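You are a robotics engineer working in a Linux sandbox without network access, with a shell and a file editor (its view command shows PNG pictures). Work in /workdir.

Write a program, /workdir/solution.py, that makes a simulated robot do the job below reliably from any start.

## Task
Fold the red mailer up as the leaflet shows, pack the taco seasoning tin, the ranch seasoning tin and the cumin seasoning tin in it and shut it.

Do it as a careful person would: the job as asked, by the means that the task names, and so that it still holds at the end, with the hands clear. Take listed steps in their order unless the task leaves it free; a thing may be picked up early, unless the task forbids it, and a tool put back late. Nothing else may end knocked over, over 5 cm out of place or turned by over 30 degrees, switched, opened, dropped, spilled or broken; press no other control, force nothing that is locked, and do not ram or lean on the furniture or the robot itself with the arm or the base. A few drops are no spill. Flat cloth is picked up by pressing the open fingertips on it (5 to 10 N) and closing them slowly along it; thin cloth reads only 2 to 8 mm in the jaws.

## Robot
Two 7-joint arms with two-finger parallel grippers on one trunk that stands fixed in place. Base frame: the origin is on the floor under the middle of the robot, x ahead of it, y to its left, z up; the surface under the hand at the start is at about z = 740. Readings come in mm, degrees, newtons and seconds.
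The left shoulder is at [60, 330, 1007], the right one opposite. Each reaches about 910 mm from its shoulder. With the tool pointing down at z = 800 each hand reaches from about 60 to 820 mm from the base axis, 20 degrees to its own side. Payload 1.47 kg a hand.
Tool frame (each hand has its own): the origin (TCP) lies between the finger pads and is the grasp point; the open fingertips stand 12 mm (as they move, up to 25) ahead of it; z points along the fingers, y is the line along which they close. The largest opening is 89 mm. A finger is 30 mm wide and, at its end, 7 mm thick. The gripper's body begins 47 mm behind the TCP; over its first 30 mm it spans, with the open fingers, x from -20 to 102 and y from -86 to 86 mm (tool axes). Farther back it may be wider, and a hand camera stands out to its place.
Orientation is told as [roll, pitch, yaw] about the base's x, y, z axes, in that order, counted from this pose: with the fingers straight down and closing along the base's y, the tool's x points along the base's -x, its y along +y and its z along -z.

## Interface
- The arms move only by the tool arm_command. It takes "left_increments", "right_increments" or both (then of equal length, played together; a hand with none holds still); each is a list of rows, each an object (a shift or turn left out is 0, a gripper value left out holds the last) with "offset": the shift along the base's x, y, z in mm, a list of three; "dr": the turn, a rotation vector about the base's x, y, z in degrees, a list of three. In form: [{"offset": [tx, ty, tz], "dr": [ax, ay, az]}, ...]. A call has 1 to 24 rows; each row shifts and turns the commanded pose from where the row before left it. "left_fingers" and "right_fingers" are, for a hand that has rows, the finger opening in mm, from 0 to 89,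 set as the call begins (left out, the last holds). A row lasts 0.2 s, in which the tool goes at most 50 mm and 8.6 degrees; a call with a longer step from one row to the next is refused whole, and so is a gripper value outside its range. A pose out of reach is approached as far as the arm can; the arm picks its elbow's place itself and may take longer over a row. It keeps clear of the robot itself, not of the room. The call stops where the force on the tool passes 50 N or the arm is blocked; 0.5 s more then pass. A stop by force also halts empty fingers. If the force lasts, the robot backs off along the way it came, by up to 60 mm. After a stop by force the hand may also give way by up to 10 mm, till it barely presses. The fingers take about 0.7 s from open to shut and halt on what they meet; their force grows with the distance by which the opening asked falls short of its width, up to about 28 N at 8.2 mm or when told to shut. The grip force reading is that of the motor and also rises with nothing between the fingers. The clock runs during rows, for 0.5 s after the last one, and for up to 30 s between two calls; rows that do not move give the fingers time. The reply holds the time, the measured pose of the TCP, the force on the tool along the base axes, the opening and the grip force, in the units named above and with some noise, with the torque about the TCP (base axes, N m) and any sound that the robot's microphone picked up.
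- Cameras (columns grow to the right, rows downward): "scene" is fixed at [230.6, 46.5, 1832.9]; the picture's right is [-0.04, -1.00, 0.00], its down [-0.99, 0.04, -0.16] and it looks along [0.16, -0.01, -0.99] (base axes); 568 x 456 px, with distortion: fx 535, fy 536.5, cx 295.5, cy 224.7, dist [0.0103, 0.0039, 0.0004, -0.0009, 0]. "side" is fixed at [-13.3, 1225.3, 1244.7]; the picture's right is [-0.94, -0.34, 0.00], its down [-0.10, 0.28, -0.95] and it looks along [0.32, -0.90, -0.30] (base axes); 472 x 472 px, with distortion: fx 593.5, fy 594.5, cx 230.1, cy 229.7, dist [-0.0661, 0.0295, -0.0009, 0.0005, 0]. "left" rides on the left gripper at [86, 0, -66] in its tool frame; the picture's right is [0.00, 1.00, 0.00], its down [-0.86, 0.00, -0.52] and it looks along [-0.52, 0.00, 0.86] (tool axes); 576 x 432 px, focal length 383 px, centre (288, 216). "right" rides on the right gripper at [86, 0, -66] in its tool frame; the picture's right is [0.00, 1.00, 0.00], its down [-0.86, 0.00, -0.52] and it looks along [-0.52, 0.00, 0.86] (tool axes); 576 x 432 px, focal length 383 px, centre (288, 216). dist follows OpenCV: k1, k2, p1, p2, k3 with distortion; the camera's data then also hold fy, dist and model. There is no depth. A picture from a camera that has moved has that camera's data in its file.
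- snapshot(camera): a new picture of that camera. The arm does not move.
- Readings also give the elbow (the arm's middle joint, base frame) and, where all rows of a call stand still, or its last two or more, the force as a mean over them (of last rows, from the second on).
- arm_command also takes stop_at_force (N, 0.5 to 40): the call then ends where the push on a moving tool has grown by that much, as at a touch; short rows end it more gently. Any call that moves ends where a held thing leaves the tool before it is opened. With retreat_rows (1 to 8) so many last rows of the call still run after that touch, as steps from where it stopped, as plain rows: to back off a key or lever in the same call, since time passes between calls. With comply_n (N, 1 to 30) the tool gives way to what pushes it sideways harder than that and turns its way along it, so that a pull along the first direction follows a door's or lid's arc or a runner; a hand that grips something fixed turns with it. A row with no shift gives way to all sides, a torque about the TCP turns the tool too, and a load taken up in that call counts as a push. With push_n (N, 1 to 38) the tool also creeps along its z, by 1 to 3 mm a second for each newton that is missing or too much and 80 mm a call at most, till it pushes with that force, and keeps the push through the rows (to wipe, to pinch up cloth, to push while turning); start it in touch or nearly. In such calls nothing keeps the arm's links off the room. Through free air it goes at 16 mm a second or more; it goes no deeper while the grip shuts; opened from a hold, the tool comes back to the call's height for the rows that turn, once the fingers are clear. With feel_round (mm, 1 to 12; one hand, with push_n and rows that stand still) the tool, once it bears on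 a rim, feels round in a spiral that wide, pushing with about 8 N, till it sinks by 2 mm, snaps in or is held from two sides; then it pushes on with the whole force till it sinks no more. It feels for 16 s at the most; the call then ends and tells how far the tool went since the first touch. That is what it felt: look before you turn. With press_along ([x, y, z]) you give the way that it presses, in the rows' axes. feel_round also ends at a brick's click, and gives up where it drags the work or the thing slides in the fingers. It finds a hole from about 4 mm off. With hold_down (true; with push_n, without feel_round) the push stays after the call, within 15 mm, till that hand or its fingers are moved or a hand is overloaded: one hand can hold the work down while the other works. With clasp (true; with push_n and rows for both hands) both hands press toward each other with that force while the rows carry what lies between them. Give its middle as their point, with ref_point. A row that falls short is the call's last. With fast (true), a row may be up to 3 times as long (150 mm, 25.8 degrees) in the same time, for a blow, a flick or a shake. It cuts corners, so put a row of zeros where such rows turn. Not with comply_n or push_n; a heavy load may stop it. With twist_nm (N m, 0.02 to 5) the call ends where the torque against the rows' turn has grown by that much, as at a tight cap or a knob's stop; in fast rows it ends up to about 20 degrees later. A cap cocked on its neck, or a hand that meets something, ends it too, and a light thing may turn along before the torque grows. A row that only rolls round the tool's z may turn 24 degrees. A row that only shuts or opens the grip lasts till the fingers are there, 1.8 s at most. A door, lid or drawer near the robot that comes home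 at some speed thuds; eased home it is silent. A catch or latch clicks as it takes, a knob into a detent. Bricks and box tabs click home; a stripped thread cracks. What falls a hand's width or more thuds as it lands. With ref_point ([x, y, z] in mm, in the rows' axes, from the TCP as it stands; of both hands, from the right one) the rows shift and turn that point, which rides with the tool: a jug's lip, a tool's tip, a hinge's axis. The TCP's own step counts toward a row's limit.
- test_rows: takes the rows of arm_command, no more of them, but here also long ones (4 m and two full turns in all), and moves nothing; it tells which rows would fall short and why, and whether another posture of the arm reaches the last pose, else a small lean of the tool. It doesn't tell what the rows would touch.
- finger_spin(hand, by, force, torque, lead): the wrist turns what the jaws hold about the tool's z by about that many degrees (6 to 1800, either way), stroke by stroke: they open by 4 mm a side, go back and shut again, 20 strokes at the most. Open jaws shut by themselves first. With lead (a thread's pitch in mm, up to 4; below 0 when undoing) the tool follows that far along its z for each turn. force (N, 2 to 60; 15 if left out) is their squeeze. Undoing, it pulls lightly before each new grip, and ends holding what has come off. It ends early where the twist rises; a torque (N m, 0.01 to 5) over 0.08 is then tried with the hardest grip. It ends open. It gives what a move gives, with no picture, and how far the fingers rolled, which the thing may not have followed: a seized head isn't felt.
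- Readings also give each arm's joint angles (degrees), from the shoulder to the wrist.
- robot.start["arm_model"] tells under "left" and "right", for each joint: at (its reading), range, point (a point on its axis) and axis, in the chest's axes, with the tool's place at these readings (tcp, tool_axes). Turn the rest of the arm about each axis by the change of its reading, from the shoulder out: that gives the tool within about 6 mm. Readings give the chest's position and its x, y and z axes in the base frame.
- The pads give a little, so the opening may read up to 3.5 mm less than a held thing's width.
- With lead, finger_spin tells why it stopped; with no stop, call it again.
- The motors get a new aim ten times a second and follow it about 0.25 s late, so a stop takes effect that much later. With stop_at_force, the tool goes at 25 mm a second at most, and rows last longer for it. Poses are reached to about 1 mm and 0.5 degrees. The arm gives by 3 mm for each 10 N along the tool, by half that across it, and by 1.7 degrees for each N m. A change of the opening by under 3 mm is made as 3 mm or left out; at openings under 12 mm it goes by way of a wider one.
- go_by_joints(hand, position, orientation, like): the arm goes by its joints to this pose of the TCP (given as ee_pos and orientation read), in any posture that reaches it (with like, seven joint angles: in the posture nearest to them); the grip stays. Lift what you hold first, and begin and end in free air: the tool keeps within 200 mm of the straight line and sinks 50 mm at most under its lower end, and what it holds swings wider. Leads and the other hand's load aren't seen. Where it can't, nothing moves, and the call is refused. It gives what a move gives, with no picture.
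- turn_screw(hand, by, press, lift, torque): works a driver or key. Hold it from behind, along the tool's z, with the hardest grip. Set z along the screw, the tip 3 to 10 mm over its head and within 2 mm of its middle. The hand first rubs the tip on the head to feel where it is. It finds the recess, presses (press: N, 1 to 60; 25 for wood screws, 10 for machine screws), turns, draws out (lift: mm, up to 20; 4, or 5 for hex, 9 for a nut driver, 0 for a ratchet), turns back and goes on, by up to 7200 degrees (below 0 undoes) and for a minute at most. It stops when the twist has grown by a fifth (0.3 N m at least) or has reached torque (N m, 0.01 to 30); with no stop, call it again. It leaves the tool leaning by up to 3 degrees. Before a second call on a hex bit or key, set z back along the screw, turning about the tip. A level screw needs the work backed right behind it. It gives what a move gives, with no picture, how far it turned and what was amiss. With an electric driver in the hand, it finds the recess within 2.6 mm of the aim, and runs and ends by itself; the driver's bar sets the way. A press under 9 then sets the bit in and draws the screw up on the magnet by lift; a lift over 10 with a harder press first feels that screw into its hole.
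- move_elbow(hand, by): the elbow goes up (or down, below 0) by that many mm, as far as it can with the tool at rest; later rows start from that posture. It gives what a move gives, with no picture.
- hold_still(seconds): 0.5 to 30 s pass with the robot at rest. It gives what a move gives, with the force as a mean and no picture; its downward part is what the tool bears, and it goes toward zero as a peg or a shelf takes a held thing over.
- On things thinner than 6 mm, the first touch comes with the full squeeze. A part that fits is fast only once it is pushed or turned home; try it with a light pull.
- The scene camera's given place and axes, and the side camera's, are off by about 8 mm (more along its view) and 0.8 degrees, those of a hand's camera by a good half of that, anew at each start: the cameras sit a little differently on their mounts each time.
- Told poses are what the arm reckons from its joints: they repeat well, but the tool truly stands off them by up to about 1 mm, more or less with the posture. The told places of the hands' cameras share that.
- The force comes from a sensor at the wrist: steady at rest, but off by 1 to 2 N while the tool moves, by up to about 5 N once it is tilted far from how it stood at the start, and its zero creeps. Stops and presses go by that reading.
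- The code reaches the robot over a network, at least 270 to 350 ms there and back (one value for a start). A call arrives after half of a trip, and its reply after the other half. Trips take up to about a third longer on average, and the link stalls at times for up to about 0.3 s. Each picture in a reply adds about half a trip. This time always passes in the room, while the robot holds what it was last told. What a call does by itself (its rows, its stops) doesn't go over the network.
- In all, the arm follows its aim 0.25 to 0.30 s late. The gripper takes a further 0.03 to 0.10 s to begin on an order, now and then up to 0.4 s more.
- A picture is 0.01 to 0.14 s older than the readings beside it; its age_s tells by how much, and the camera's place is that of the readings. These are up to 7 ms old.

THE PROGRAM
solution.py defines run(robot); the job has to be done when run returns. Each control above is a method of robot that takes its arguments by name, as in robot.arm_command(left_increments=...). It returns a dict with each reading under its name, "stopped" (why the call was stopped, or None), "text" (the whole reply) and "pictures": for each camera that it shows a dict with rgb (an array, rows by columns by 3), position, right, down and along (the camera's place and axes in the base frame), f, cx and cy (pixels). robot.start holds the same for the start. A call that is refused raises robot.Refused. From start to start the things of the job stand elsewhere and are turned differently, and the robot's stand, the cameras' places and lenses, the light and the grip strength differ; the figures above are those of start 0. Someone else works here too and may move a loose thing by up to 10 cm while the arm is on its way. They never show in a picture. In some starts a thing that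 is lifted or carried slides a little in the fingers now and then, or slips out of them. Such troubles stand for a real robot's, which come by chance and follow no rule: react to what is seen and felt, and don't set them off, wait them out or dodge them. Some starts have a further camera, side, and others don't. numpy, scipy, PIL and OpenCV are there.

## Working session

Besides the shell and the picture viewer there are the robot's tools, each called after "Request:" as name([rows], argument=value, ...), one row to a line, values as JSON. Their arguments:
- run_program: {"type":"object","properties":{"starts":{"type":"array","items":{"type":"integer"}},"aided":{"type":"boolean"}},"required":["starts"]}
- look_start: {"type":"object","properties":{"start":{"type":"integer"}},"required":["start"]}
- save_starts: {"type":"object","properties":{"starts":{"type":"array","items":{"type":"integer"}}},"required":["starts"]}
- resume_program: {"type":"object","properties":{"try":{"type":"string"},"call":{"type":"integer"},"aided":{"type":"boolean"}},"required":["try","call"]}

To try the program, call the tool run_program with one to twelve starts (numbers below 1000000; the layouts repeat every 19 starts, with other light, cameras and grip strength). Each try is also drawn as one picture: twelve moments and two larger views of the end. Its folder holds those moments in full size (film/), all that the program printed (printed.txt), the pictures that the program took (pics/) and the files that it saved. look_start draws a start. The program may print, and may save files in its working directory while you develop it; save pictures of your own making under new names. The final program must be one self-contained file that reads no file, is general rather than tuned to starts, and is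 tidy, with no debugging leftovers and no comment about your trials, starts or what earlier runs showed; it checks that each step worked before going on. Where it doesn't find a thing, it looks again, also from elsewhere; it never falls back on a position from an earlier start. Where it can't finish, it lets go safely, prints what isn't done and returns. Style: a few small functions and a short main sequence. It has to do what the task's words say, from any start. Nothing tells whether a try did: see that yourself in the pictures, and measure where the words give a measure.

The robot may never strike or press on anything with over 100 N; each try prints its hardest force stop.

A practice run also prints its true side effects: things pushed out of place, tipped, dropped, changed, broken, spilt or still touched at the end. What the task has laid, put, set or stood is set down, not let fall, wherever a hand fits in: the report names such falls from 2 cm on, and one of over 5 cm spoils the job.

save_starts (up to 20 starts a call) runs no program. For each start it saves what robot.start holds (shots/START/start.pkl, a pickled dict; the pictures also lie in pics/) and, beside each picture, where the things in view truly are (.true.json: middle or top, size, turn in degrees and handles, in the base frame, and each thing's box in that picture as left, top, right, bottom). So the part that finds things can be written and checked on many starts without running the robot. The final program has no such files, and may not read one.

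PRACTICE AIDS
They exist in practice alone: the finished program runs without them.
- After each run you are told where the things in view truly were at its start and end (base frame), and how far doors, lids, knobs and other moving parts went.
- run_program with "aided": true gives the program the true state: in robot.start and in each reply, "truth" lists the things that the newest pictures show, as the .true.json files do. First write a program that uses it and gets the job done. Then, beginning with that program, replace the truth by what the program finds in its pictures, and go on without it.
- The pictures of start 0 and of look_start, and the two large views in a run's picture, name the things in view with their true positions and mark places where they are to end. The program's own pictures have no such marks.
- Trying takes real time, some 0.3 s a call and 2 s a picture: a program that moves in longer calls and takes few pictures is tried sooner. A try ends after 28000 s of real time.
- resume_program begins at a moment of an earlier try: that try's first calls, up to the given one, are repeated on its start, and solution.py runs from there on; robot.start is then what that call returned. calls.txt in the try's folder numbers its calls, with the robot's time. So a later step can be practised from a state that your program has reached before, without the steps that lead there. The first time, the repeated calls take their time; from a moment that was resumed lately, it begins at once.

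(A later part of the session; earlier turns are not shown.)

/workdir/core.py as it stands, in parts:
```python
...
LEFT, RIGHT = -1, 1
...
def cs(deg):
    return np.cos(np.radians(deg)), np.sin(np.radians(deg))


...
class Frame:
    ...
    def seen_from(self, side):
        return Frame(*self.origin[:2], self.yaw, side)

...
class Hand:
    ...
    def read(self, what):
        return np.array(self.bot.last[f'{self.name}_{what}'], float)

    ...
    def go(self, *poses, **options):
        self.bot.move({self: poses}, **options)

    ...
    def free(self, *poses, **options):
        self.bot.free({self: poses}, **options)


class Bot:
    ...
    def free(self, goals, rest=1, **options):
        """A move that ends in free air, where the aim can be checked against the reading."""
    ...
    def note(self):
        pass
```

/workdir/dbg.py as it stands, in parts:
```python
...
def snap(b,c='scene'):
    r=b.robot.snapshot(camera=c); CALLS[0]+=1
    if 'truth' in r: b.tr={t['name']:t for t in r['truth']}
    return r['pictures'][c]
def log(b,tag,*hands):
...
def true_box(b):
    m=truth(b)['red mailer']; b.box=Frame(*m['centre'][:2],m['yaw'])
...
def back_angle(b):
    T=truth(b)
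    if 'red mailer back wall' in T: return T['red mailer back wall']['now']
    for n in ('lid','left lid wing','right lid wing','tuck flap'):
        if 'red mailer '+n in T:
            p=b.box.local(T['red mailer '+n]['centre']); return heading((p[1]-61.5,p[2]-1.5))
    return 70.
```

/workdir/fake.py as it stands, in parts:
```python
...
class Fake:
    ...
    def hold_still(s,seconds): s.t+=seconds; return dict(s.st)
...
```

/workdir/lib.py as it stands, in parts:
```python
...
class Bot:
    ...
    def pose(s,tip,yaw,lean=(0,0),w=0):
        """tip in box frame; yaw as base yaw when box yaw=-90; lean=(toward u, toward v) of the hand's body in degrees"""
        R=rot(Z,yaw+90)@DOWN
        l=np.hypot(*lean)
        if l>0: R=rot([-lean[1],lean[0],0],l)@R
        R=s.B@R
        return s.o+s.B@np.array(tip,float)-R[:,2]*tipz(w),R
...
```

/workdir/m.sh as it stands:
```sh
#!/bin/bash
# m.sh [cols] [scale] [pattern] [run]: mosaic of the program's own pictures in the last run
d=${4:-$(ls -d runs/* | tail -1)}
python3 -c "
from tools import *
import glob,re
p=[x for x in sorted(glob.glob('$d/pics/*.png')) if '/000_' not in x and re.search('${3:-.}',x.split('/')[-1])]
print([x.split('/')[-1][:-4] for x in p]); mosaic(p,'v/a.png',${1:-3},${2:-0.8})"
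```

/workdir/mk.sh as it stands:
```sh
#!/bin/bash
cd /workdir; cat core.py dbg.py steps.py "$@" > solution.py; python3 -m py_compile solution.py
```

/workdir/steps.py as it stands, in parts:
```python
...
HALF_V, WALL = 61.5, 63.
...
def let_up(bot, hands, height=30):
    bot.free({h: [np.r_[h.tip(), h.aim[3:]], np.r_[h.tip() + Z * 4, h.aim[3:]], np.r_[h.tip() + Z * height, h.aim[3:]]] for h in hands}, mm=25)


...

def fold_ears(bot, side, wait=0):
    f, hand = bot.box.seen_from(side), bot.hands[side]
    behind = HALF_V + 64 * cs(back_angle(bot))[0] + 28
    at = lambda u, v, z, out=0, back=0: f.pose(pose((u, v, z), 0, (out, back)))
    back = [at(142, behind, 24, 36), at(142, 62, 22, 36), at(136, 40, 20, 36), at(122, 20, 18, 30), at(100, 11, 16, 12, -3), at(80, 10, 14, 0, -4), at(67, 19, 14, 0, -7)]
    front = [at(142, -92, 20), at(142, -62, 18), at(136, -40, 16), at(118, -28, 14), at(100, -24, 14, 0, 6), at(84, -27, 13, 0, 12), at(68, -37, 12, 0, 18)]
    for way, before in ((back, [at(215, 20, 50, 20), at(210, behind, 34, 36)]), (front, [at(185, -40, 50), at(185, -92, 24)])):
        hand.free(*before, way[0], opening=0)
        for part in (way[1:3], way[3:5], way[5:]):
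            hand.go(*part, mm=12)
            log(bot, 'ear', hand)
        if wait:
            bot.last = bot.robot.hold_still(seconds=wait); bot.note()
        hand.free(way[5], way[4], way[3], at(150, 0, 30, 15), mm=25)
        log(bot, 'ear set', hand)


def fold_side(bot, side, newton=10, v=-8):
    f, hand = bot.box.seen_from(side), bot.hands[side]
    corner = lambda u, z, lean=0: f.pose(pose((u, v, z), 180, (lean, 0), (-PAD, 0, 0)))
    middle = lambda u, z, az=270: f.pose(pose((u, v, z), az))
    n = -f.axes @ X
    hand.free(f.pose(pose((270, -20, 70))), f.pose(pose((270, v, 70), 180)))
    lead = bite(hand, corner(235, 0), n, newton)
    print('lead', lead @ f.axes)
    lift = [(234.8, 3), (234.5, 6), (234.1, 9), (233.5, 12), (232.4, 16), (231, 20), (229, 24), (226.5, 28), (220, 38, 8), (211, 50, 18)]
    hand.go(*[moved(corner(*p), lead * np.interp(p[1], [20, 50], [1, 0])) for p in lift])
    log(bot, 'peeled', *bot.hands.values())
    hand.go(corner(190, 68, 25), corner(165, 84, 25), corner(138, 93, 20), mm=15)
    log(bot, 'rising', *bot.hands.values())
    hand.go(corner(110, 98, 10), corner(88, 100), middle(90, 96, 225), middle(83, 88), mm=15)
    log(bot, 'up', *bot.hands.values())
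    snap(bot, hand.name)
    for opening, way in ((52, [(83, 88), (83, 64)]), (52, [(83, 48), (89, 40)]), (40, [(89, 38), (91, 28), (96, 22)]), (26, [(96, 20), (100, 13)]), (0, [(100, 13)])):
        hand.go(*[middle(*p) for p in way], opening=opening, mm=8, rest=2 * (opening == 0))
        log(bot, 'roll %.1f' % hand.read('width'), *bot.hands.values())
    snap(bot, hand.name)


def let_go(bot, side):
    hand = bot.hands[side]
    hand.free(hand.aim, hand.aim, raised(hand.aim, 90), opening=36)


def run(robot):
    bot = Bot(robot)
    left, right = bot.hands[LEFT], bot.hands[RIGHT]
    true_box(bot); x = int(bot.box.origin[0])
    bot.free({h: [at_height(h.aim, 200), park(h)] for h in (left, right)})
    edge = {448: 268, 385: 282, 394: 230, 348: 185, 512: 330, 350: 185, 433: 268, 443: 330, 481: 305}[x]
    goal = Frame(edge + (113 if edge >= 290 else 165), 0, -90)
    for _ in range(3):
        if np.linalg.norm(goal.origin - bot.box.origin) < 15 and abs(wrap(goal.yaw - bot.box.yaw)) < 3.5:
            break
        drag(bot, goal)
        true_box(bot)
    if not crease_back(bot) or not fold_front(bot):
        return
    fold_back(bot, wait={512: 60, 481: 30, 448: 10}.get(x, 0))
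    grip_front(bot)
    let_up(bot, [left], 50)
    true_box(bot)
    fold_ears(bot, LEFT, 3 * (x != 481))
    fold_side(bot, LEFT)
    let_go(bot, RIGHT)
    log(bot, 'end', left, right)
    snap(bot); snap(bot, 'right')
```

Request:
run_program(starts=[2,4,11], aided=true)

```text
start 2: the program crashed; ended at 260 s after 77 calls; force stops 0; side effects: kit box front is still touched; kit box left side is still touched; kit box left inner is still touched; picture: runs/027_start2/film.png
truly, at the start (base frame, mm): red mailer middle [512.0, -2.0, 741.0], turned -111.0 degrees; taco seasoning tin middle [701.0, 188.0, 757.0], turned -115.0 degrees; red mailer inside top [516.0, -4.0, 743.0], turned -111.0 degrees; ranch seasoning tin middle [651.0, 357.0, 757.0], turned 38.0 degrees; cumin seasoning tin middle [817.0, -230.0, 757.0], turned -176.0 degrees; red mailer right front ear middle [380.0, -87.0, 741.0], turned to -0.0 degrees (shut 90.0, open 0.0); red mailer right outer wall middle [462.0, -128.0, 741.0], turned to 0.0 degrees (shut 90.0, open 0.0); red mailer right wall top middle [450.0, -160.0, 741.0], turned to 0.0 degrees (shut 90.0, open 0.0); red mailer right inner wall middle [437.0, -192.0, 741.0], turned to 0.0 degrees (shut 90.0, open 0.0); red mailer left front ear middle [473.0, 150.0, 741.0], turned to -0.0 degrees (shut 90.0, open 0.0); red mailer front wall middle [426.0, 32.0, 741.0], turned to 0.0 degrees (shut 90.0, open 0.0); red mailer right back ear middle [551.0, -154.0, 741.0], turned to 0.0 degrees (shut 90.0, open 0.0); red mailer left wall top middle [574.0, 156.0, 741.0], turned to 0.0 degrees (shut 90.0, open 0.0); red mailer left outer wall middle [561.0, 123.0, 741.0], turned to 0.0 degrees (shut 90.0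, open 0.0); red mailer left inner wall middle [587.0, 188.0, 741.0], turned to 0.0 degrees (shut 90.0, open 0.0); red mailer back wall middle [599.0, -36.0, 741.0], turned to -0.0 degrees (shut 90.0, open 0.0)
truly, at the end (base frame, mm): red mailer middle [453.0, 1.0, 742.0], turned -93.0 degrees; taco seasoning tin middle [701.0, 188.0, 757.0], turned -115.0 degrees; red mailer inside top [457.0, 1.0, 743.0], turned -93.0 degrees; ranch seasoning tin middle [651.0, 357.0, 757.0], turned 38.0 degrees; cumin seasoning tin middle [817.0, -230.0, 757.0], turned -176.0 degrees; red mailer left outer wall middle [458.0, 105.0, 773.0], turned to 88.6 degrees (shut 90.0, open 0.0); red mailer left wall top middle [458.0, 105.0, 808.0], turned to 18.9 degrees (shut 90.0, open 0.0); red mailer left inner wall middle [456.0, 74.0, 804.0], turned to 86.0 degrees (shut 90.0, open 0.0); red mailer left front ear middle [423.0, 102.0, 772.0], turned to 92.0 degrees (shut 90.0, open 0.0); red mailer right front ear middle [385.0, -123.0, 772.0], turned to 0.0 degrees (shut 90.0, open 0.0); red mailer left back ear middle [508.0, 99.0, 781.0], turned to 89.1 degrees (shut 90.0, open 0.0); red mailer front wall middle [391.0, 4.0, 773.0], turned to 90.0 degrees (shut 90.0, open 0.0); red mailer right outer wall middle [446.0, -134.0, 742.0], turned to 0.3 degrees (shut 90.0, open 0.0); red mailer right wall top middle [445.0, -169.0, 742.0], turned to 0.2 degrees (shut 90.0, open 0.0); red mailer back wall middle [528.0, -3.0, 770.0], turned to 63.1 degrees (shut 90.0, open 0.0); red mailer left lid wing middle [557.0, 99.0, 861.0], turned to 62.2 degrees (shut 90.0, open 0.0)
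truly, parts that move: red mailer right front ear turns from 90 (shut) to 0 (open) degrees: -0 at the start, -0 to -0 on the way, 0 at the end; red mailer right outer wall turns from 90 (shut) to 0 (open) degrees: 0 at the start, 0 to 2.7 on the way, 0.3 at the end; red mailer right wall top turns from 90 (shut) to 0 (open) degrees: 0 at the start, 0 to 0.2 on the way, 0.2 at the end; red mailer right inner wall turns from 90 (shut) to 0 (open) degrees: 0 at the start, 0 to 0 on the way, -0 at the end; red mailer left front ear turns from 90 (shut) to 0 (open) degrees: -0 at the start, -0 to 160.6 on the way, 92 at the end; red mailer front wall turns from 90 (shut) to 0 (open) degrees: 0 at the start, 0 to 118.7 on the way, 90 at the end; red mailer right back ear turns from 90 (shut) to 0 (open) degrees: 0 at the start, -6.8 to 0 on the way, -0.5 at the end; red mailer left wall top turns from 90 (shut) to 0 (open) degrees: 0 at the start, -0.3 to 35.9 on the way, 18.9 at the end
7s ear L(-102.0,10.5,16.3)F(-2.8,0.5,0.1) B=87 F=90 Lbe=103 Lw=113 Lt=1 box[2 2 1]/-1/t0
56 208s ear L(-67.3,19.2,14.3)F(-1.0,-0.2,-0.1) B=69 F=90 Lbe=137 Lw=62 Lt=1
58 215s ear set L(-150.4,-0.4,30.1)F(-0.4,0.3,-0.3) F=90 Lbe=65 Lw=62 Lt=1 B~69
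60 219s ear L(-136.8,-39.6,16.4)F(-1.2,-0.5,0.8) F=90 Lbe=65 Lfe=52 Lt=1 B~70 box[2 1 1]/-1/t0
61 221s ear L(-100.0,-23.9,14.8)F(-1.8,0.2,-0.1) B=62 F=90 Lbe=65 Lfe=119 Lw=62 Lt=1
62 223s ear L(-67.5,-37.6,12.3)F(-1.0,0.6,0.0) B=62 F=90 Lbe=65 Lfe=161 Lt=1
64 229s ear set L(-149.9,0.1,31.1)F(-0.4,0.4,0.0) F=90 Lbe=65 Lfe=92 Lw=62 Lt=1 B~71
69 242s push L(-248.0,-7.7,0.2)F(-5.0,0.7,3.0) R(70.8,-61.1,26.1)F(2.4,-0.1,0.7) F=90 Lbe=65 Lfe=92 B~70
70 243s push L(-244.7,-7.6,0.2)F(-10.1,1.6,1.7) R(73.7,-61.0,25.8)F(7.5,-1.1,1.5) F=90 Lbe=65 Lfe=92 B~70 box[4 0 1]/0/t0
lead [-10.53939528   0.177883     0.69154487]
71 246s peeled L(-225.7,-7.9,44.9)F(-2.6,0.3,-0.1) R(70.4,-60.8,26.3)F(2.3,0.9,0.5) F=90 Lbe=65 Lfe=92 Li=13 Lo=13 Lt=16 B~70
72 248s rising L(-152.6,-7.8,88.0)F(-1.8,0.0,0.3) R(69.9,-61.0,26.3)F(1.0,0.6,0.4) F=90 Lbe=75 Lfe=92 Li=8 Lw=62 Lo=63 Lt=12 B~72
73 253s up L(-82.4,-8.1,88.8)F(-1.8,1.1,3.3) R(70.1,-61.9,25.6)F(2.1,-1.1,-0.3) B=63 F=90 Lbe=96 Lfe=92 Li=15 Lw=62 Lo=90 Lt=36
75 255s roll 52.5 L(-80.7,-8.1,65.7)F(-0.1,0.7,4.0) R(69.6,-61.0,25.6)F(0.2,0.8,-0.1) B=63 F=90 Lbe=95 Lfe=94 Li=61 Lw=62 Lo=90 Lt=34
76 257s roll 56.1 L(-80.1,-7.1,50.6)F(6.9,-5.2,18.6) R(68.3,-60.8,25.8)F(-3.6,2.4,-0.2) B=63 F=90 Lbe=90 Lfe=92 Li=97 Lw=62 Lo=90 Lt=12
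   TEXT stopped in row 4 (left hand): the held thing left the tool; the commanded pose is now the measured one
Traceback (most recent call last):
  File "solution.py", line 466, in run
    fold_side(bot, LEFT)
    ~~~~~~~~~^^^^^^^^^^^
  File "solution.py", line 437, in fold_side
    hand.go(*[middle(*p) for p in way], opening=opening, mm=8, rest=2 * (opening == 0))
    ~~~~~~~^^^^^^^^^^^^^^^^^^^^^^^^^^^^^^^^^^^^^^^^^^^^^^^^^^^^^^^^^^^^^^^^^^^^^^^^^^^^
  File "solution.py", line 140, in go
    self.bot.move({self: poses}, **options)
    ~~~~~~~~~~~~~^^^^^^^^^^^^^^^^^^^^^^^^^^
  File "solution.py", line 173, in move
    raise Stopped(why)
<run_path>.Stopped: stopped in row 4 (left hand): the held thing left the tool; the commanded pose is now the measured one

start 4: the program ran to its end; ended at 238 s after 80 calls; force stops 0; side effects: kit box left side is still touched; kit box left inner is still touched; picture: runs/027_start4/film.png
truly, at the start (base frame, mm): red mailer middle [481.0, -57.0, 741.0], turned -66.0 degrees; taco seasoning tin middle [615.0, 215.0, 757.0], turned 71.0 degrees; red mailer inside top [484.0, -55.0, 743.0], turned -66.0 degrees; ranch seasoning tin middle [585.0, 406.0, 757.0], turned -56.0 degrees; cumin seasoning tin middle [695.0, -182.0, 757.0], turned 99.0 degrees; red mailer front wall middle [396.0, -95.0, 741.0], turned to 0.0 degrees (shut 90.0, open 0.0); red mailer right front ear middle [449.0, -211.0, 741.0], turned to -0.0 degrees (shut 90.0, open 0.0); red mailer right outer wall middle [536.0, -180.0, 741.0], turned to 0.0 degrees (shut 90.0, open 0.0); red mailer right wall top middle [550.0, -212.0, 741.0], turned to 0.0 degrees (shut 90.0, open 0.0); red mailer back wall middle [566.0, -19.0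, 741.0], turned to -0.0 degrees (shut 90.0, open 0.0); red mailer right inner wall middle [564.0, -243.0, 741.0], turned to 0.0 degrees (shut 90.0, open 0.0); red mailer right back ear middle [617.0, -136.0, 741.0], turned to 0.0 degrees (shut 90.0, open 0.0); red mailer left front ear middle [345.0, 22.0, 741.0], turned to -0.0 degrees (shut 90.0, open 0.0); red mailer left outer wall middle [426.0, 66.0, 741.0], turned to 0.0 degrees (shut 90.0, open 0.0); red mailer left wall top middle [411.0, 98.0, 741.0], turned to 0.0 degrees (shut 90.0, open 0.0); red mailer left back ear middle [512.0, 97.0, 741.0], turned to 0.0 degrees (shut 90.0, open 0.0)
truly, at the end (base frame, mm): red mailer middle [425.0, -1.0, 742.0], turned -88.0 degrees; taco seasoning tin middle [615.0, 215.0, 757.0], turned 71.0 degrees; red mailer inside top [429.0, -1.0, 744.0], turned -88.0 degrees; ranch seasoning tin middle [585.0, 406.0, 757.0], turned -56.0 degrees; cumin seasoning tin middle [675.0, -135.0, 757.0], turned 98.0 degrees; red mailer left outer wall middle [421.0, 102.0, 773.0], turned to 89.1 degrees (shut 90.0, open 0.0); red mailer left wall top middle [421.0, 102.0, 808.0], turned to 15.5 degrees (shut 90.0, open 0.0); red mailer left inner wall middle [422.0, 72.0, 802.0], turned to 93.2 degrees (shut 90.0, open 0.0); red mailer left front ear middle [372.0, 97.0, 780.0], turned to 89.4 degrees (shut 90.0, open 0.0); red mailer left back ear middle [471.0, 101.0, 781.0], turned to 89.3 degrees (shut 90.0, open 0.0); red mailer front wall middle [351.0, -4.0, 771.0], turned to 66.2 degrees (shut 90.0, open 0.0); red mailer right front ear middle [356.0, -131.0, 770.0], turned to 0.0 degrees (shut 90.0, open 0.0); red mailer back wall middle [500.0, 2.0, 770.0], turned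 to 63.7 degrees (shut 90.0, open 0.0); red mailer left lid wing middle [519.0, 106.0, 862.0], turned to 62.1 degrees (shut 90.0, open 0.0); red mailer right outer wall middle [430.0, -136.0, 743.0], turned to 0.0 degrees (shut 90.0, open 0.0); red mailer lid middle [541.0, 4.0, 852.0], turned to -0.2 degrees (shut 90.0, open 0.0)
truly, parts that move: red mailer front wall turns from 90 (shut) to 0 (open) degrees: 0 at the start, 0 to 120.6 on the way, 66.2 at the end; red mailer right front ear turns from 90 (shut) to 0 (open) degrees: -0 at the start, -0 to 0.1 on the way, 0 at the end; red mailer right outer wall turns from 90 (shut) to 0 (open) degrees: 0 at the start, 0 to 3 on the way, 0 at the end; red mailer right wall top turns from 90 (shut) to 0 (open) degrees: 0 at the start, 0 to 0.1 on the way, 0.1 at the end; red mailer back wall turns from 90 (shut) to 0 (open) degrees: -0 at the start, -0 to 139.3 on the way, 63.7 at the end; red mailer right inner wall turns from 90 (shut) to 0 (open) degrees: 0 at the start, 0 to 0.1 on the way, 0 at the end; red mailer right back ear turns from 90 (shut) to 0 (open) degrees: 0 at the start, -6.9 to 0.5 on the way, -0.6 at the end; red mailer left front ear turns from 90 (shut) to 0 (open) degrees: -0 at the start, -0 to 159.1 on the way, 89.4 at the end
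21.0,38.9)F(1.6,2.3,4.8) L(-213.4,-0.5,2.4)F(-1.4,-3.5,23.2) B=139 Lbe=-7 Lid=1 Rbe=-7
47 164s back set R(228.4,129.9,190.7)F(0.1,0.2,0.5) B=71 F=64 T=1
49 170s gripped 2.7 L(-213.3,-0.7,2.5)F(-0.4,-2.8,20.7) R(69.5,-61.0,25.4)F(0.6,-1.2,0.0) F=90 B~70
   TEXT stopped in row 4 (left hand): the held thing left the tool; the commanded pose is now the measured one
53 178s ear L(-136.9,40.8,20.9)F(-1.2,2.1,0.9) F=90 Lbe=42 B~96 box[-1 -3  1]/1/t0
54 180s ear L(-100.1,9.7,16.1)F(-1.4,-0.2,-0.1) B=85 F=89 Lbe=106 Lw=84 Lt=1
55 182s ear L(-66.9,18.7,15.0)F(-0.6,-0.6,-0.4) B=70 F=89 Lbe=137 Lw=62 Lt=1
56 184s ear set L(-149.9,-0.4,29.8)F(0.0,0.7,-0.3) F=89 Lbe=64 Lw=62 Lt=1 B~69
58 189s ear L(-137.4,-40.2,16.6)F(-1.1,-0.6,1.0) F=90 Lbe=64 Lfe=51 Lt=1 B~70 box[2 1 1]/-1/t0
59 190s ear L(-100.8,-24.0,14.2)F(-1.0,0.3,-1.0) B=62 F=89 Lbe=64 Lfe=117 Lw=62 Lt=1
60 192s ear L(-68.8,-37.3,12.8)F(-0.1,1.2,-0.1) B=62 F=89 Lbe=64 Lfe=159 Lt=1
61 194s ear set L(-150.5,-0.3,30.3)F(0.2,0.4,-0.2) F=89 Lbe=64 Lfe=84 Lw=62 Lt=1 B~71
66 208s push L(-247.4,-7.4,0.3)F(-4.7,0.2,2.4) R(70.8,-61.9,25.8)F(3.2,-0.4,1.2) F=89 Lbe=64 Lfe=83 B~70
67 209s push L(-244.5,-6.9,0.4)F(-9.5,1.5,0.6) R(73.1,-62.3,25.2)F(8.1,-1.5,1.9) F=90 Lbe=64 Lfe=83 B~70 box[4 0 1]/0/t0
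lead [-10.11899516   0.19411978   0.39154487]
68 212s peeled L(-226.2,-7.4,45.5)F(-1.9,-0.0,-0.5) R(70.2,-61.6,25.9)F(2.3,0.2,0.5) F=89 Lbe=64 Lfe=83 Li=14 Lo=13 Lt=16 B~70
69 215s rising L(-152.4,-7.8,87.9)F(-1.3,0.4,0.2) R(70.1,-61.7,25.8)F(2.0,0.2,0.3) F=89 Lbe=75 Lfe=87 Li=10 Lw=62 Lo=62 Lt=12 B~72
70 219s up L(-82.6,-6.5,89.4)F(-1.9,1.1,2.3) R(69.9,-62.3,25.0)F(1.5,-1.6,0.1) B=63 F=90 Lbe=95 Lfe=90 Li=16 Lw=62 Lo=90 Lt=33
72 221s roll 52.4 L(-81.6,-7.8,66.1)F(0.4,0.1,4.0) R(69.6,-61.6,25.1)F(0.4,0.7,0.2) B=63 F=89 Lbe=95 Lfe=90 Li=61 Lw=62 Lo=90 Lt=34
73 223s roll 55.6 L(-79.2,-7.2,51.7)F(8.1,-5.0,18.1) R(68.9,-61.4,25.2)F(-2.7,1.7,0.0) B=63 F=89 Lbe=90 Lfe=90 Li=97 Lw=62 Lo=90 Lt=13
74 226s roll 44.3 L(-94.0,-7.0,25.9)F(1.1,-0.3,6.7) R(67.9,-61.5,26.2)F(-3.2,0.9,0.4) B=63 F=89 Lbe=89 Lfe=89 Li=87 Lw=62 Lo=88 Lt=19 box[-2  0  1]/0/t0
75 228s roll 43.2 L(-93.8,-6.6,25.5)F(3.5,-5.8,21.0) R(68.1,-61.6,26.4)F(-3.4,1.3,0.4) B=63 F=89 Lbe=89 Lfe=90 Li=92 Lw=62 Lo=89 Lt=15
76 234s roll 43.2 L(-93.5,-6.1,25.5)F(2.9,-6.1,23.0) R(68.0,-61.3,26.4)F(-3.3,1.5,0.3) B=64 F=89 Lbe=89 Lfe=90 Li=92 Lw=62 Lo=89 Lt=15
78 237s end L(-93.5,-5.8,25.4)F(2.8,-5.4,22.6) R(69.8,-62.5,116.7)F(0.3,0.2,0.1) B=64 F=66 Lbe=89 Lfe=90 Li=93 Lw=62 Lo=89 Lt=15

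start 11: the program crashed; ended at 188 s after 67 calls; force stops 0; side effects: kit box front is still touched; kit box left side is still touched; kit box left inner is still touched; picture: runs/027_start11/film.png
truly, at the start (base frame, mm): red mailer middle [448.0, 17.0, 741.0], turned -97.0 degrees; taco seasoning tin middle [744.0, 251.0, 757.0], turned -36.0 degrees; red mailer inside top [452.0, 16.0, 743.0], turned -97.0 degrees; ranch seasoning tin middle [614.0, 229.0, 757.0], turned -119.0 degrees; cumin seasoning tin middle [521.0, -308.0, 757.0], turned 75.0 degrees; red mailer right wall top middle [427.0, -152.0, 741.0], turned to 0.0 degrees (shut 90.0, open 0.0); red mailer right inner wall middle [423.0, -186.0, 741.0], turned to 0.0 degrees (shut 90.0, open 0.0); red mailer right outer wall middle [431.0, -117.0, 741.0], turned to 0.0 degrees (shut 90.0, open 0.0); red mailer right back ear middle [523.0, -121.0, 741.0], turned to 0.0 degrees (shut 90.0, open 0.0); red mailer right front ear middle [341.0, -99.0, 741.0], turned to -0.0 degrees (shut 90.0, open 0.0); red mailer right lid wing middle [618.0, -120.0, 741.0], turned to 0.0 degrees (shut 90.0, open 0.0); red mailer back wall middle [540.0, 6.0, 741.0], turned to -0.0 degrees (shut 90.0, open 0.0); red mailer front wall middle [355.0, 28.0, 741.0], turned to 0.0 degrees (shut 90.0, open 0.0); red mailer lid middle [631.0, -5.0, 741.0], turned to -0.0 degrees (shut 90.0, open 0.0); red mailer left outer wall middle [464.0, 151.0, 741.0], turned to 0.0 degrees (shut 90.0, open 0.0); red mailer left back ear middle [554.0, 132.0, 741.0], turned to 0.0 degrees (shut 90.0, open 0.0)
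truly, at the end (base frame, mm): red mailer middle [440.0, 1.0, 742.0], turned -92.0 degrees; taco seasoning tin middle [744.0, 251.0, 757.0], turned -36.0 degrees; red mailer inside top [444.0, 1.0, 743.0], turned -92.0 degrees; ranch seasoning tin middle [614.0, 229.0, 757.0], turned -119.0 degrees; cumin seasoning tin middle [521.0, -308.0, 757.0], turned 75.0 degrees; red mailer left outer wall middle [444.0, 106.0, 773.0], turned to 88.4 degrees (shut 90.0, open 0.0); red mailer left wall top middle [444.0, 105.0, 808.0], turned to 19.2 degrees (shut 90.0, open 0.0); red mailer left inner wall middle [443.0, 74.0, 804.0], turned to 85.2 degrees (shut 90.0, open 0.0); red mailer left front ear middle [409.0, 102.0, 772.0], turned to 90.2 degrees (shut 90.0, open 0.0); red mailer right front ear middle [374.0, -124.0, 772.0], turned to 0.0 degrees (shut 90.0, open 0.0); red mailer left back ear middle [494.0, 100.0, 781.0], turned to 89.1 degrees (shut 90.0, open 0.0); red mailer front wall middle [378.0, 3.0, 773.0], turned to 89.5 degrees (shut 90.0, open 0.0); red mailer right outer wall middle [436.0, -134.0, 742.0], turned to 0.3 degrees (shut 90.0, open 0.0); red mailer right wall top middle [435.0, -168.0, 743.0], turned to 0.1 degrees (shut 90.0, open 0.0); red mailer back wall middle [516.0, -1.0, 770.0], turned to 62.8 degrees (shut 90.0, open 0.0); red mailer left lid wing middle [543.0, 101.0, 861.0], turned to 62.3 degrees (shut 90.0, open 0.0)
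truly, parts that move: red mailer right wall top turns from 90 (shut) to 0 (open) degrees: 0 at the start, 0 to 0.2 on the way, 0.1 at the end; red mailer right inner wall turns from 90 (shut) to 0 (open) degrees: 0 at the start, 0 to 0 on the way, 0 at the end; red mailer right outer wall turns from 90 (shut) to 0 (open) degrees: 0 at the start, 0 to 2.8 on the way, 0.3 at the end; red mailer right back ear turns from 90 (shut) to 0 (open) degrees: 0 at the start, -6.7 to 0.1 on the way, -0.6 at the end; red mailer right front ear turns from 90 (shut) to 0 (open) degrees: -0 at the start, -0 to -0 on the way, 0 at the end; red mailer right lid wing turns from 90 (shut) to 0 (open) degrees: 0 at the start, 0 to 0.2 on the way, 0.2 at the end; red mailer back wall turns from 90 (shut) to 0 (open) degrees: -0 at the start, -0 to 138.9 on the way, 62.8 at the end; red mailer front wall turns from 90 (shut) to 0 (open) degrees: 0 at the start, 0 to 119.7 on the way, 89.5 at the end
,10.9,16.4)F(-2.0,-0.1,0.4) B=86 F=90 Lbe=106 Lw=115 Lt=1 box[1 1 1]/-1/t0
46 137s ear L(-66.7,18.9,14.3)F(-0.6,-0.4,0.0) B=69 F=89 Lbe=139 Lw=63 Lt=1
48 143s ear set L(-150.3,0.6,30.6)F(0.1,-0.2,-0.2) F=90 Lbe=64 Lw=62 Lt=1 B~69
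50 148s ear L(-137.2,-39.3,16.8)F(-1.1,-1.0,0.6) F=90 Lbe=64 Lfe=52 Lt=1 B~70 box[1 1 1]/-1/t0
51 149s ear L(-100.7,-23.3,14.6)F(-1.7,0.1,0.5) B=61 F=90 Lbe=64 Lfe=116 Lw=62 Lt=1
52 151s ear L(-67.6,-36.3,12.2)F(-0.5,1.0,-0.3) B=61 F=90 Lbe=64 Lfe=158 Lt=1
54 157s ear set L(-150.7,1.0,31.0)F(0.1,-0.3,-0.1) F=90 Lbe=64 Lfe=90 Lw=62 Lt=1 B~71
59 169s push L(-247.5,-7.5,-0.2)F(-5.3,0.1,3.3) R(70.2,-62.1,25.5)F(2.8,-0.3,0.3) F=90 Lbe=64 Lfe=90 Lt=1 B~70
60 171s push L(-245.5,-8.0,-0.2)F(-9.3,1.5,1.0) R(72.5,-62.3,25.5)F(7.8,-1.3,1.8) F=90 Lbe=64 Lfe=90 Lt=1 B~70 box[ 3 -1  1]/0/t0
lead [-9.93887839  0.17007135  0.29184046]
61 174s peeled L(-226.6,-8.4,45.1)F(-2.1,0.0,-0.1) R(69.7,-61.7,25.7)F(2.3,0.1,0.1) F=90 Lbe=64 Lfe=90 Li=14 Lo=12 Lt=17 B~70
62 176s rising L(-152.9,-8.1,88.0)F(-1.6,-0.3,-0.4) R(69.3,-61.8,25.8)F(1.5,-0.0,0.4) F=90 Lbe=75 Lfe=90 Li=8 Lw=62 Lo=63 Lt=12 B~72
63 180s up L(-83.1,-7.6,89.2)F(-1.1,0.7,3.2) R(69.2,-62.0,25.4)F(0.3,-0.5,-0.3) B=63 F=90 Lbe=96 Lfe=90 Li=14 Lw=62 Lo=90 Lt=34
65 182s roll 52.1 L(-81.6,-8.1,65.9)F(0.2,-0.2,4.3) R(68.8,-61.5,25.5)F(-0.6,1.1,-0.5) B=63 F=90 Lbe=95 Lfe=91 Li=61 Lw=62 Lo=90 Lt=34
66 185s roll 55.6 L(-79.6,-7.4,51.1)F(7.7,-5.4,20.6) R(68.2,-61.8,25.3)F(-3.1,2.0,-0.4) B=63 F=90 Lbe=90 Lfe=90 Li=97 Lw=62 Lo=90 Lt=13
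   TEXT stopped in row 4 (left hand): the held thing left the tool; the commanded pose is now the measured one
Traceback (most recent call last):
  File "solution.py", line 466, in run
    fold_side(bot, LEFT)
    ~~~~~~~~~^^^^^^^^^^^
  File "solution.py", line 437, in fold_side
    hand.go(*[middle(*p) for p in way], opening=opening, mm=8, rest=2 * (opening == 0))
    ~~~~~~~^^^^^^^^^^^^^^^^^^^^^^^^^^^^^^^^^^^^^^^^^^^^^^^^^^^^^^^^^^^^^^^^^^^^^^^^^^^^
  File "solution.py", line 140, in go
    self.bot.move({self: poses}, **options)
    ~~~~~~~~~~~~~^^^^^^^^^^^^^^^^^^^^^^^^^^
  File "solution.py", line 173, in move
    raise Stopped(why)
<run_path>.Stopped: stopped in row 4 (left hand): the held thing left the tool; the commanded pose is now the measured one
```

```bash
cd /workdir; for s in 2 4 11; do grep -E "back|front|down|creased|gripped|TEXT" runs/027_start$s/printed.txt | cut -c1-190 | head -14; echo; done; ./m.sh 2 1.1 . runs/027_start4
```

```text
28 71s creased R(25.6,-154.6,103.6)F(-0.0,0.4,-0.5) L(0.3,97.6,3.3)F(-0.3,1.7,23.0) B=28 F=1 Lo=2 Ro=2 box[ 1  7 29]/0/t28
34 85s down R(26.3,-120.9,15.9)F(0.5,-1.7,-0.6) L(13.8,11.7,2.6)F(-1.7,-1.3,21.3) B=27 F=31 box[2 1 0]/1/t0
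35 89s front R(67.8,-46.2,42.2)F(-0.8,-2.9,0.1) L(14.0,12.3,2.6)F(-1.0,-0.3,20.7) B=27 F=119 box[2 1 0]/1/t0
38 104s front set R(261.3,199.9,110.3)F(-0.9,0.4,0.2) B=27 F=62 box[2 1 0]/1/t0
44 122s back max R(70.5,22.5,40.3)F(0.8,3.7,5.2) L(-215.7,2.6,2.4)F(-2.4,-3.7,21.5) B=138 Lbe=-3 Lid=1 Rbe=-3
45 153s back max R(70.6,20.9,39.2)F(0.7,2.3,4.2) L(-215.6,2.6,2.4)F(-2.4,-3.6,21.4) B=139 Lbe=-7 Lid=1 Rbe=-7
46 184s back max R(70.6,20.8,39.1)F(0.6,2.2,4.3) L(-215.5,2.8,2.4)F(-2.4,-3.3,21.2) B=139 Lbe=-7 Lid=1 Rbe=-7
48 191s back set R(230.1,129.4,190.3)F(-0.5,0.6,0.4) B=70 F=61 T=1
50 196s gripped 2.7 L(-215.4,2.7,2.3)F(-1.1,-2.9,20.5) R(70.1,-60.8,26.3)F(0.4,1.8,-0.1) F=90 B~70
   TEXT stopped in row 4 (left hand): the held thing left the tool; the commanded pose is now the measured one
   TEXT stopped in row 4 (left hand): the held thing left the tool; the commanded pose is now the measured one
Traceback (most recent call last):

28 72s creased R(26.0,-154.8,102.9)F(0.1,0.1,0.9) L(-0.5,98.4,3.5)F(0.3,2.9,25.5) B=27 F=1 Lo=3 Ro=2 box[ 0  7 28]/0/t27
34 86s down R(26.4,-120.8,15.5)F(0.1,-2.3,0.5) L(14.7,12.5,3.1)F(-0.5,-0.2,21.2) B=27 F=32 rq[-32, -30, 100, 161, -16, 2, -94]
35 90s front R(68.1,-46.2,42.4)F(-0.6,-3.0,1.0) L(14.7,12.7,3.1)F(-0.3,0.0,21.0) B=27 F=121 rq[-43, -25, 91, 160, -24, -3, -105]
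38 105s front set R(261.1,199.3,110.0)F(0.3,-0.0,1.0) B=27 F=64
44 125s back max R(69.0,22.4,40.5)F(1.9,3.3,6.3) L(-213.4,-0.6,2.5)F(-1.2,-3.6,23.5) B=138 Lbe=-3 Lid=1 Rbe=-3
45 156s back max R(68.8,21.0,38.9)F(1.6,2.3,4.8) L(-213.4,-0.5,2.4)F(-1.4,-3.5,23.2) B=139 Lbe=-7 Lid=1 Rbe=-7
47 164s back set R(228.4,129.9,190.7)F(0.1,0.2,0.5) B=71 F=64 T=1
49 170s gripped 2.7 L(-213.3,-0.7,2.5)F(-0.4,-2.8,20.7) R(69.5,-61.0,25.4)F(0.6,-1.2,0.0) F=90 B~70
   TEXT stopped in row 4 (left hand): the held thing left the tool; the commanded pose is now the measured one

19 52s creased R(26.0,-154.5,103.4)F(0.1,0.3,0.1) L(-0.4,97.8,3.3)F(-0.6,1.2,24.7) B=28 F=1 Lo=2 Ro=2 box[ 0  7 29]/0/t28
25 66s down R(26.2,-120.5,14.9)F(0.1,-1.9,0.0) L(13.5,13.0,2.6)F(-0.1,-0.0,19.6) B=27 F=31 rq[-47, -21, 107, 152, -51, 12, -65]
26 70s front R(68.8,-45.8,42.0)F(-0.6,-2.7,0.6) L(13.6,13.2,2.6)F(0.3,0.5,19.1) B=27 F=120 box[1 2 0]/0/t0 rq[-53, -16, 96, 152, -60, 8, -73]
29 84s front set R(259.1,200.2,110.2)F(0.2,0.0,0.1) B=27 F=62 box[1 2 0]/0/t0
35 103s back max R(70.6,23.8,39.7)F(1.9,3.4,5.0) L(-213.3,-1.3,2.2)F(-1.3,-3.6,21.6) B=137 Lbe=-2 Lid=1 Rbe=-2
36 114s back max R(70.7,22.5,38.6)F(1.1,2.2,4.1) L(-213.3,-1.3,2.2)F(-1.2,-3.6,21.6) B=139 Lbe=-7 Lid=1 Rbe=-7
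38 120s back set R(230.7,130.3,189.9)F(0.2,-0.1,0.0) B=78 F=62 T=1
40 126s gripped 3.1 L(-213.2,-1.3,2.1)F(-0.7,-3.5,21.0) R(69.9,-61.7,25.5)F(-0.6,-0.8,-0.3) B=78 F=90
   TEXT stopped in row 4 (left hand): the held thing left the tool; the commanded pose is now the measured one
   TEXT stopped in row 4 (left hand): the held thing left the tool; the commanded pose is now the measured one
Traceback (most recent call last):

['096_left', '103_left', '106_scene', '107_right']
```

View /workdir/v/a.png

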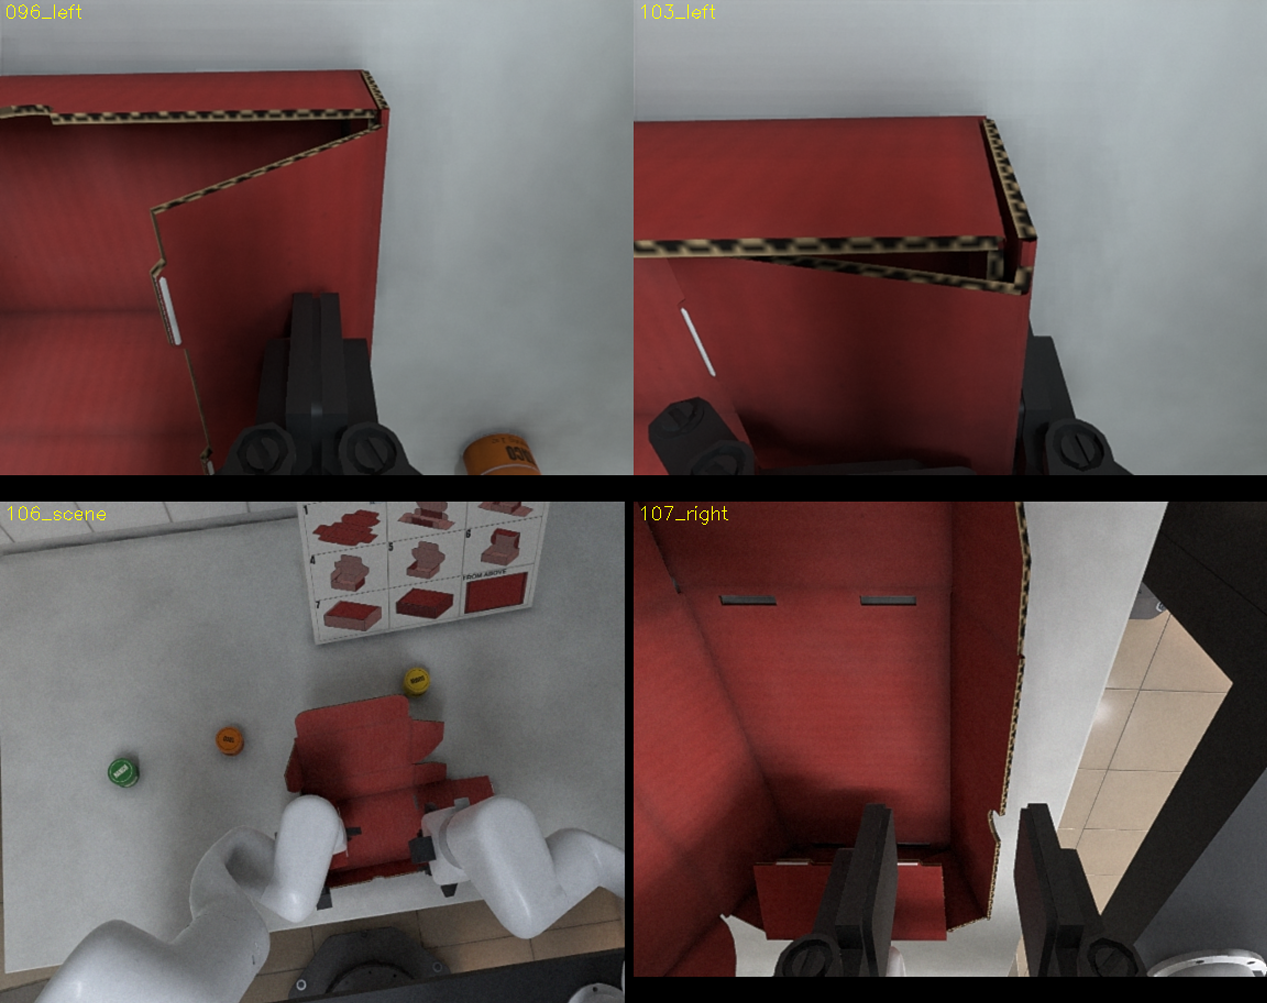

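```bash
cd /workdir
grep -n "" runs/027_start11/calls.txt | sed -n 36,44p
python3 - <<'E'
s=open('steps.py').read()
a=s.index('def fold_ears('); b=s.index('def fold_side(')
s=s[:a]+'''def fold_ears(bot, side, wait=0):
    f, hand = bot.box.seen_from(side), bot.hands[side]
    behind = HALF_V + 64 * cs(back_angle(bot))[0] + 28
    at = lambda u, v, z, out=0, back=0: f.pose(pose((u, v, z), 0, (out, back)))
    back = [at(163, behind, 24, 36), at(161, 66, 22, 36), at(153, 44, 20, 36), at(136, 25, 18, 32), at(112, 13, 16, 20), at(98, 8, 14, 8), at(88, 6, 14, 0)]
    front = [at(142, -92, 20), at(142, -62, 18), at(136, -40, 16), at(118, -28, 14), at(100, -24, 14, 0, 6), at(84, -27, 13, 0, 12), at(68, -37, 12, 0, 18)]
    for way, before in ((back, [at(215, 20, 50, 20), at(220, behind, 34, 36)]), (front, [at(185, -40, 50), at(185, -92, 24)])):
        hand.free(*before, way[0], opening=0)
        for part in (way[1:3], way[3:5], way[5:]):
            hand.go(*part, mm=12)
            log(bot, 'ear', hand)
        if wait:
            bot.last = bot.robot.hold_still(seconds=wait); bot.note()
        hand.free(way[5], way[4], at(125, -5, 20, 15), at(150, -5, 30, 15), mm=25)
        log(bot, 'ear set', hand)


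'''+s[b:]
s=s.replace("""        hand.go(*[middle(*p) for p in way], opening=opening, mm=8, rest=2 * (opening == 0))
""","""        try:
            hand.go(*[middle(*p) for p in way], opening=opening, mm=6, rest=2)
        except Stopped:
            pass
""")
open('steps.py','w').write(s)
open('e.py','w').write('''
def run(robot):
    bot = Bot(robot)
    left, right = bot.hands[LEFT], bot.hands[RIGHT]
    true_box(bot)
    let_up(bot, [left], 50)
    true_box(bot)
    log(bot, 'start', left, right)
    fold_ears(bot, LEFT, 2)
    fold_side(bot, LEFT)
    let_go(bot, RIGHT)
    log(bot, 'end', left, right)
    snap(bot); snap(bot, 'right')
''')
E
./mk.sh e.py
```

```text
36:36 113.8 s hold_still
37:37 119.4 s arm_command
38:38 120.5 s arm_command
39:39 124.1 s arm_command
40:40 125.5 s arm_command
41:41 127.1 s arm_command
42:42 128.3 s arm_command
43:43 131.0 s arm_command
44:44 133.0 s arm_command
```

Request:
resume_program(try="027_start11", call=40, aided=true)

```text
start 11: the program ran to its end; ended at 193 s after 33 calls; force stops 0; side effects: kit box left front ear is still touched; picture: runs/028_start11/film.png
truly, at the start (base frame, mm): red mailer middle [448.0, 17.0, 741.0], turned -97.0 degrees; taco seasoning tin middle [744.0, 251.0, 757.0], turned -36.0 degrees; red mailer inside top [452.0, 16.0, 743.0], turned -97.0 degrees; ranch seasoning tin middle [614.0, 229.0, 757.0], turned -119.0 degrees; cumin seasoning tin middle [521.0, -308.0, 757.0], turned 75.0 degrees; red mailer right wall top middle [427.0, -152.0, 741.0], turned to 0.0 degrees (shut 90.0, open 0.0); red mailer right inner wall middle [423.0, -186.0, 741.0], turned to 0.0 degrees (shut 90.0, open 0.0); red mailer right outer wall middle [431.0, -117.0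, 741.0], turned to 0.0 degrees (shut 90.0, open 0.0); red mailer right back ear middle [523.0, -121.0, 741.0], turned to 0.0 degrees (shut 90.0, open 0.0); red mailer right front ear middle [341.0, -99.0, 741.0], turned to -0.0 degrees (shut 90.0, open 0.0); red mailer right lid wing middle [618.0, -120.0, 741.0], turned to 0.0 degrees (shut 90.0, open 0.0); red mailer back wall middle [540.0, 6.0, 741.0], turned to -0.0 degrees (shut 90.0, open 0.0); red mailer front wall middle [355.0, 28.0, 741.0], turned to 0.0 degrees (shut 90.0, open 0.0); red mailer lid middle [631.0, -5.0, 741.0], turned to -0.0 degrees (shut 90.0, open 0.0); red mailer left outer wall middle [464.0, 151.0, 741.0], turned to 0.0 degrees (shut 90.0, open 0.0); red mailer left back ear middle [554.0, 132.0, 741.0], turned to 0.0 degrees (shut 90.0, open 0.0)
truly, at the end (base frame, mm): red mailer middle [440.0, 1.0, 742.0], turned -92.0 degrees; taco seasoning tin middle [744.0, 251.0, 757.0], turned -36.0 degrees; red mailer inside top [444.0, 0.0, 743.0], turned -92.0 degrees; ranch seasoning tin middle [614.0, 229.0, 757.0], turned -119.0 degrees; cumin seasoning tin middle [521.0, -308.0, 757.0], turned 75.0 degrees; red mailer left front ear middle [409.0, 102.0, 772.0], turned to 89.7 degrees (shut 90.0, open 0.0); red mailer left outer wall middle [444.0, 132.0, 755.0], turned to 25.2 degrees (shut 90.0, open 0.0); red mailer left back ear middle [493.0, 110.0, 779.0], turned to 65.6 degrees (shut 90.0, open 0.0); red mailer left wall top middle [445.0, 162.0, 772.0], turned to 36.8 degrees (shut 90.0, open 0.0); red mailer left inner wall middle [446.0, 176.0, 803.0], turned to 4.9 degrees (shut 90.0, open 0.0); red mailer front wall middle [378.0, 3.0, 773.0], turned to 89.8 degrees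 (shut 90.0, open 0.0); red mailer right front ear middle [374.0, -125.0, 772.0], turned to 0.0 degrees (shut 90.0, open 0.0); red mailer back wall middle [513.0, -2.0, 771.0], turned to 68.7 degrees (shut 90.0, open 0.0); red mailer left lid wing middle [550.0, 112.0, 857.0], turned to 0.1 degrees (shut 90.0, open 0.0); red mailer right outer wall middle [435.0, -134.0, 742.0], turned to 0.0 degrees (shut 90.0, open 0.0); red mailer lid middle [545.0, -3.0, 856.0], turned to 0.5 degrees (shut 90.0, open 0.0)
truly, parts that move: red mailer right wall top turns from 90 (shut) to 0 (open) degrees: 0 at the start, 0 to 0.2 on the way, 0.1 at the end; red mailer right inner wall turns from 90 (shut) to 0 (open) degrees: 0 at the start, 0 to 0 on the way, 0 at the end; red mailer right outer wall turns from 90 (shut) to 0 (open) degrees: 0 at the start, 0 to 2.8 on the way, 0 at the end; red mailer right back ear turns from 90 (shut) to 0 (open) degrees: 0 at the start, -6.7 to 0.1 on the way, -0.6 at the end; red mailer right front ear turns from 90 (shut) to 0 (open) degrees: -0 at the start, -0 to -0 on the way, 0 at the end; red mailer right lid wing turns from 90 (shut) to 0 (open) degrees: 0 at the start, 0 to 0.2 on the way, 0.2 at the end; red mailer back wall turns from 90 (shut) to 0 (open) degrees: -0 at the start, -0 to 138.9 on the way, 68.7 at the end; red mailer front wall turns from 90 (shut) to 0 (open) degrees: 0 at the start, 0 to 119.7 on the way, 89.8 at the end
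   TEXT stopped in row 5 (left hand): the held thing left the tool; the commanded pose is now the measured one
2 128s start L(-213.1,-2.9,50.6)F(0.0,0.0,-0.1) R(69.8,-61.4,26.1)F(0.6,0.2,0.1) F=90 B~78
4 133s ear L(-153.9,43.9,20.7)F(-0.7,0.3,0.0) F=90 Lbe=31 B~86
5 135s ear L(-113.4,12.6,16.3)F(-1.6,-0.2,-0.5) B=85 F=90 Lbe=91
6 137s ear L(-89.3,5.9,14.4)F(-0.7,-0.2,0.0) B=83 F=90 Lbe=118
8 142s ear set L(-150.5,-5.2,30.1)F(0.1,-0.3,0.0) F=90 Lbe=66 B~76
10 146s ear L(-136.8,-40.0,16.7)F(-1.2,-1.0,1.1) B=76 F=90 Lbe=66 Lfe=50 box[2 1 1]/-1/t0
11 147s ear L(-99.3,-22.9,14.9)F(-1.4,0.3,0.1) B=76 F=90 Lbe=66 Lfe=117
12 149s ear L(-67.6,-36.9,12.7)F(-0.5,1.0,-0.3) B=76 F=90 Lbe=66 Lfe=158
14 154s ear set L(-149.7,-4.3,30.4)F(0.1,-0.2,0.0) F=90 Lbe=66 Lfe=89 B~76
19 167s push L(-247.2,-8.7,-0.1)F(-3.4,0.5,1.4) R(70.8,-61.7,25.7)F(2.8,-0.3,0.3) B=75 F=90 Lbe=66 Lfe=89 box[ 2 -1  1]/0/t0
20 168s push L(-244.5,-8.0,0.0)F(-10.5,0.4,3.7) R(73.0,-62.1,25.5)F(7.3,-1.0,1.8) B=75 F=90 Lbe=66 Lfe=89 box[ 4 -1  1]/0/t0
lead [-10.70606332  -0.55894447  -0.75863987]
21 172s peeled L(-226.4,-7.7,45.7)F(-4.2,0.4,1.5) R(71.7,-61.8,25.5)F(5.2,-0.7,0.5) B=75 F=90 Lbe=66 Lfe=89 Li=18 Lo=5 Lt=22 box[3 0 1]/0/t0
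22 174s rising L(-152.1,-7.4,88.2)F(-1.6,-0.5,0.3) R(69.9,-61.4,26.0)F(1.3,0.4,0.1) F=90 Lbe=66 Lfe=89 Li=18 Lo=31 Lt=61 B~75
23 178s up L(-82.5,-7.8,87.6)F(-0.0,0.2,-0.1) R(69.6,-61.4,26.1)F(-0.2,0.2,0.2) F=90 Lbe=66 Lfe=89 Li=5 Lo=25 Lt=37 B~69
25 181s roll 52.1 L(-82.7,-7.7,64.3)F(-0.2,0.3,0.0) R(69.7,-61.5,26.0)F(0.3,0.1,0.1) B=69 F=90 Lbe=66 Lfe=89 Li=5 Lo=25 Lt=37
26 183s roll 52.1 L(-88.8,-8.0,40.2)F(0.0,-0.1,-0.1) R(69.7,-61.6,26.0)F(-0.5,0.2,0.2) B=69 F=90 Lbe=66 Lfe=89 Li=5 Lo=25 Lt=37
27 186s roll 39.9 L(-95.5,-7.8,22.3)F(-0.1,0.2,0.0) R(69.7,-61.6,26.0)F(-0.3,0.2,0.3) B=69 F=90 Lbe=66 Lfe=89 Li=5 Lo=25 Lt=37
28 187s roll 25.9 L(-99.5,-7.3,12.9)F(-0.0,0.3,0.0) R(69.7,-61.6,26.0)F(0.1,0.1,0.3) B=69 F=90 Lbe=66 Lfe=89 Li=5 Lo=25 Lt=37
29 189s roll 3.1 L(-99.3,-7.2,13.3)F(0.3,0.4,0.2) R(69.7,-61.5,26.0)F(-0.4,-0.0,0.1) B=69 F=90 Lbe=66 Lfe=90 Li=5 Lo=25 Lt=37
31 192s end L(-99.3,-7.2,12.8)F(-0.3,0.4,0.7) R(70.2,-61.4,116.7)F(-0.1,0.1,-0.4) B=69 F=90 Lbe=66 Lfe=90 Li=5 Lo=25 Lt=37
```

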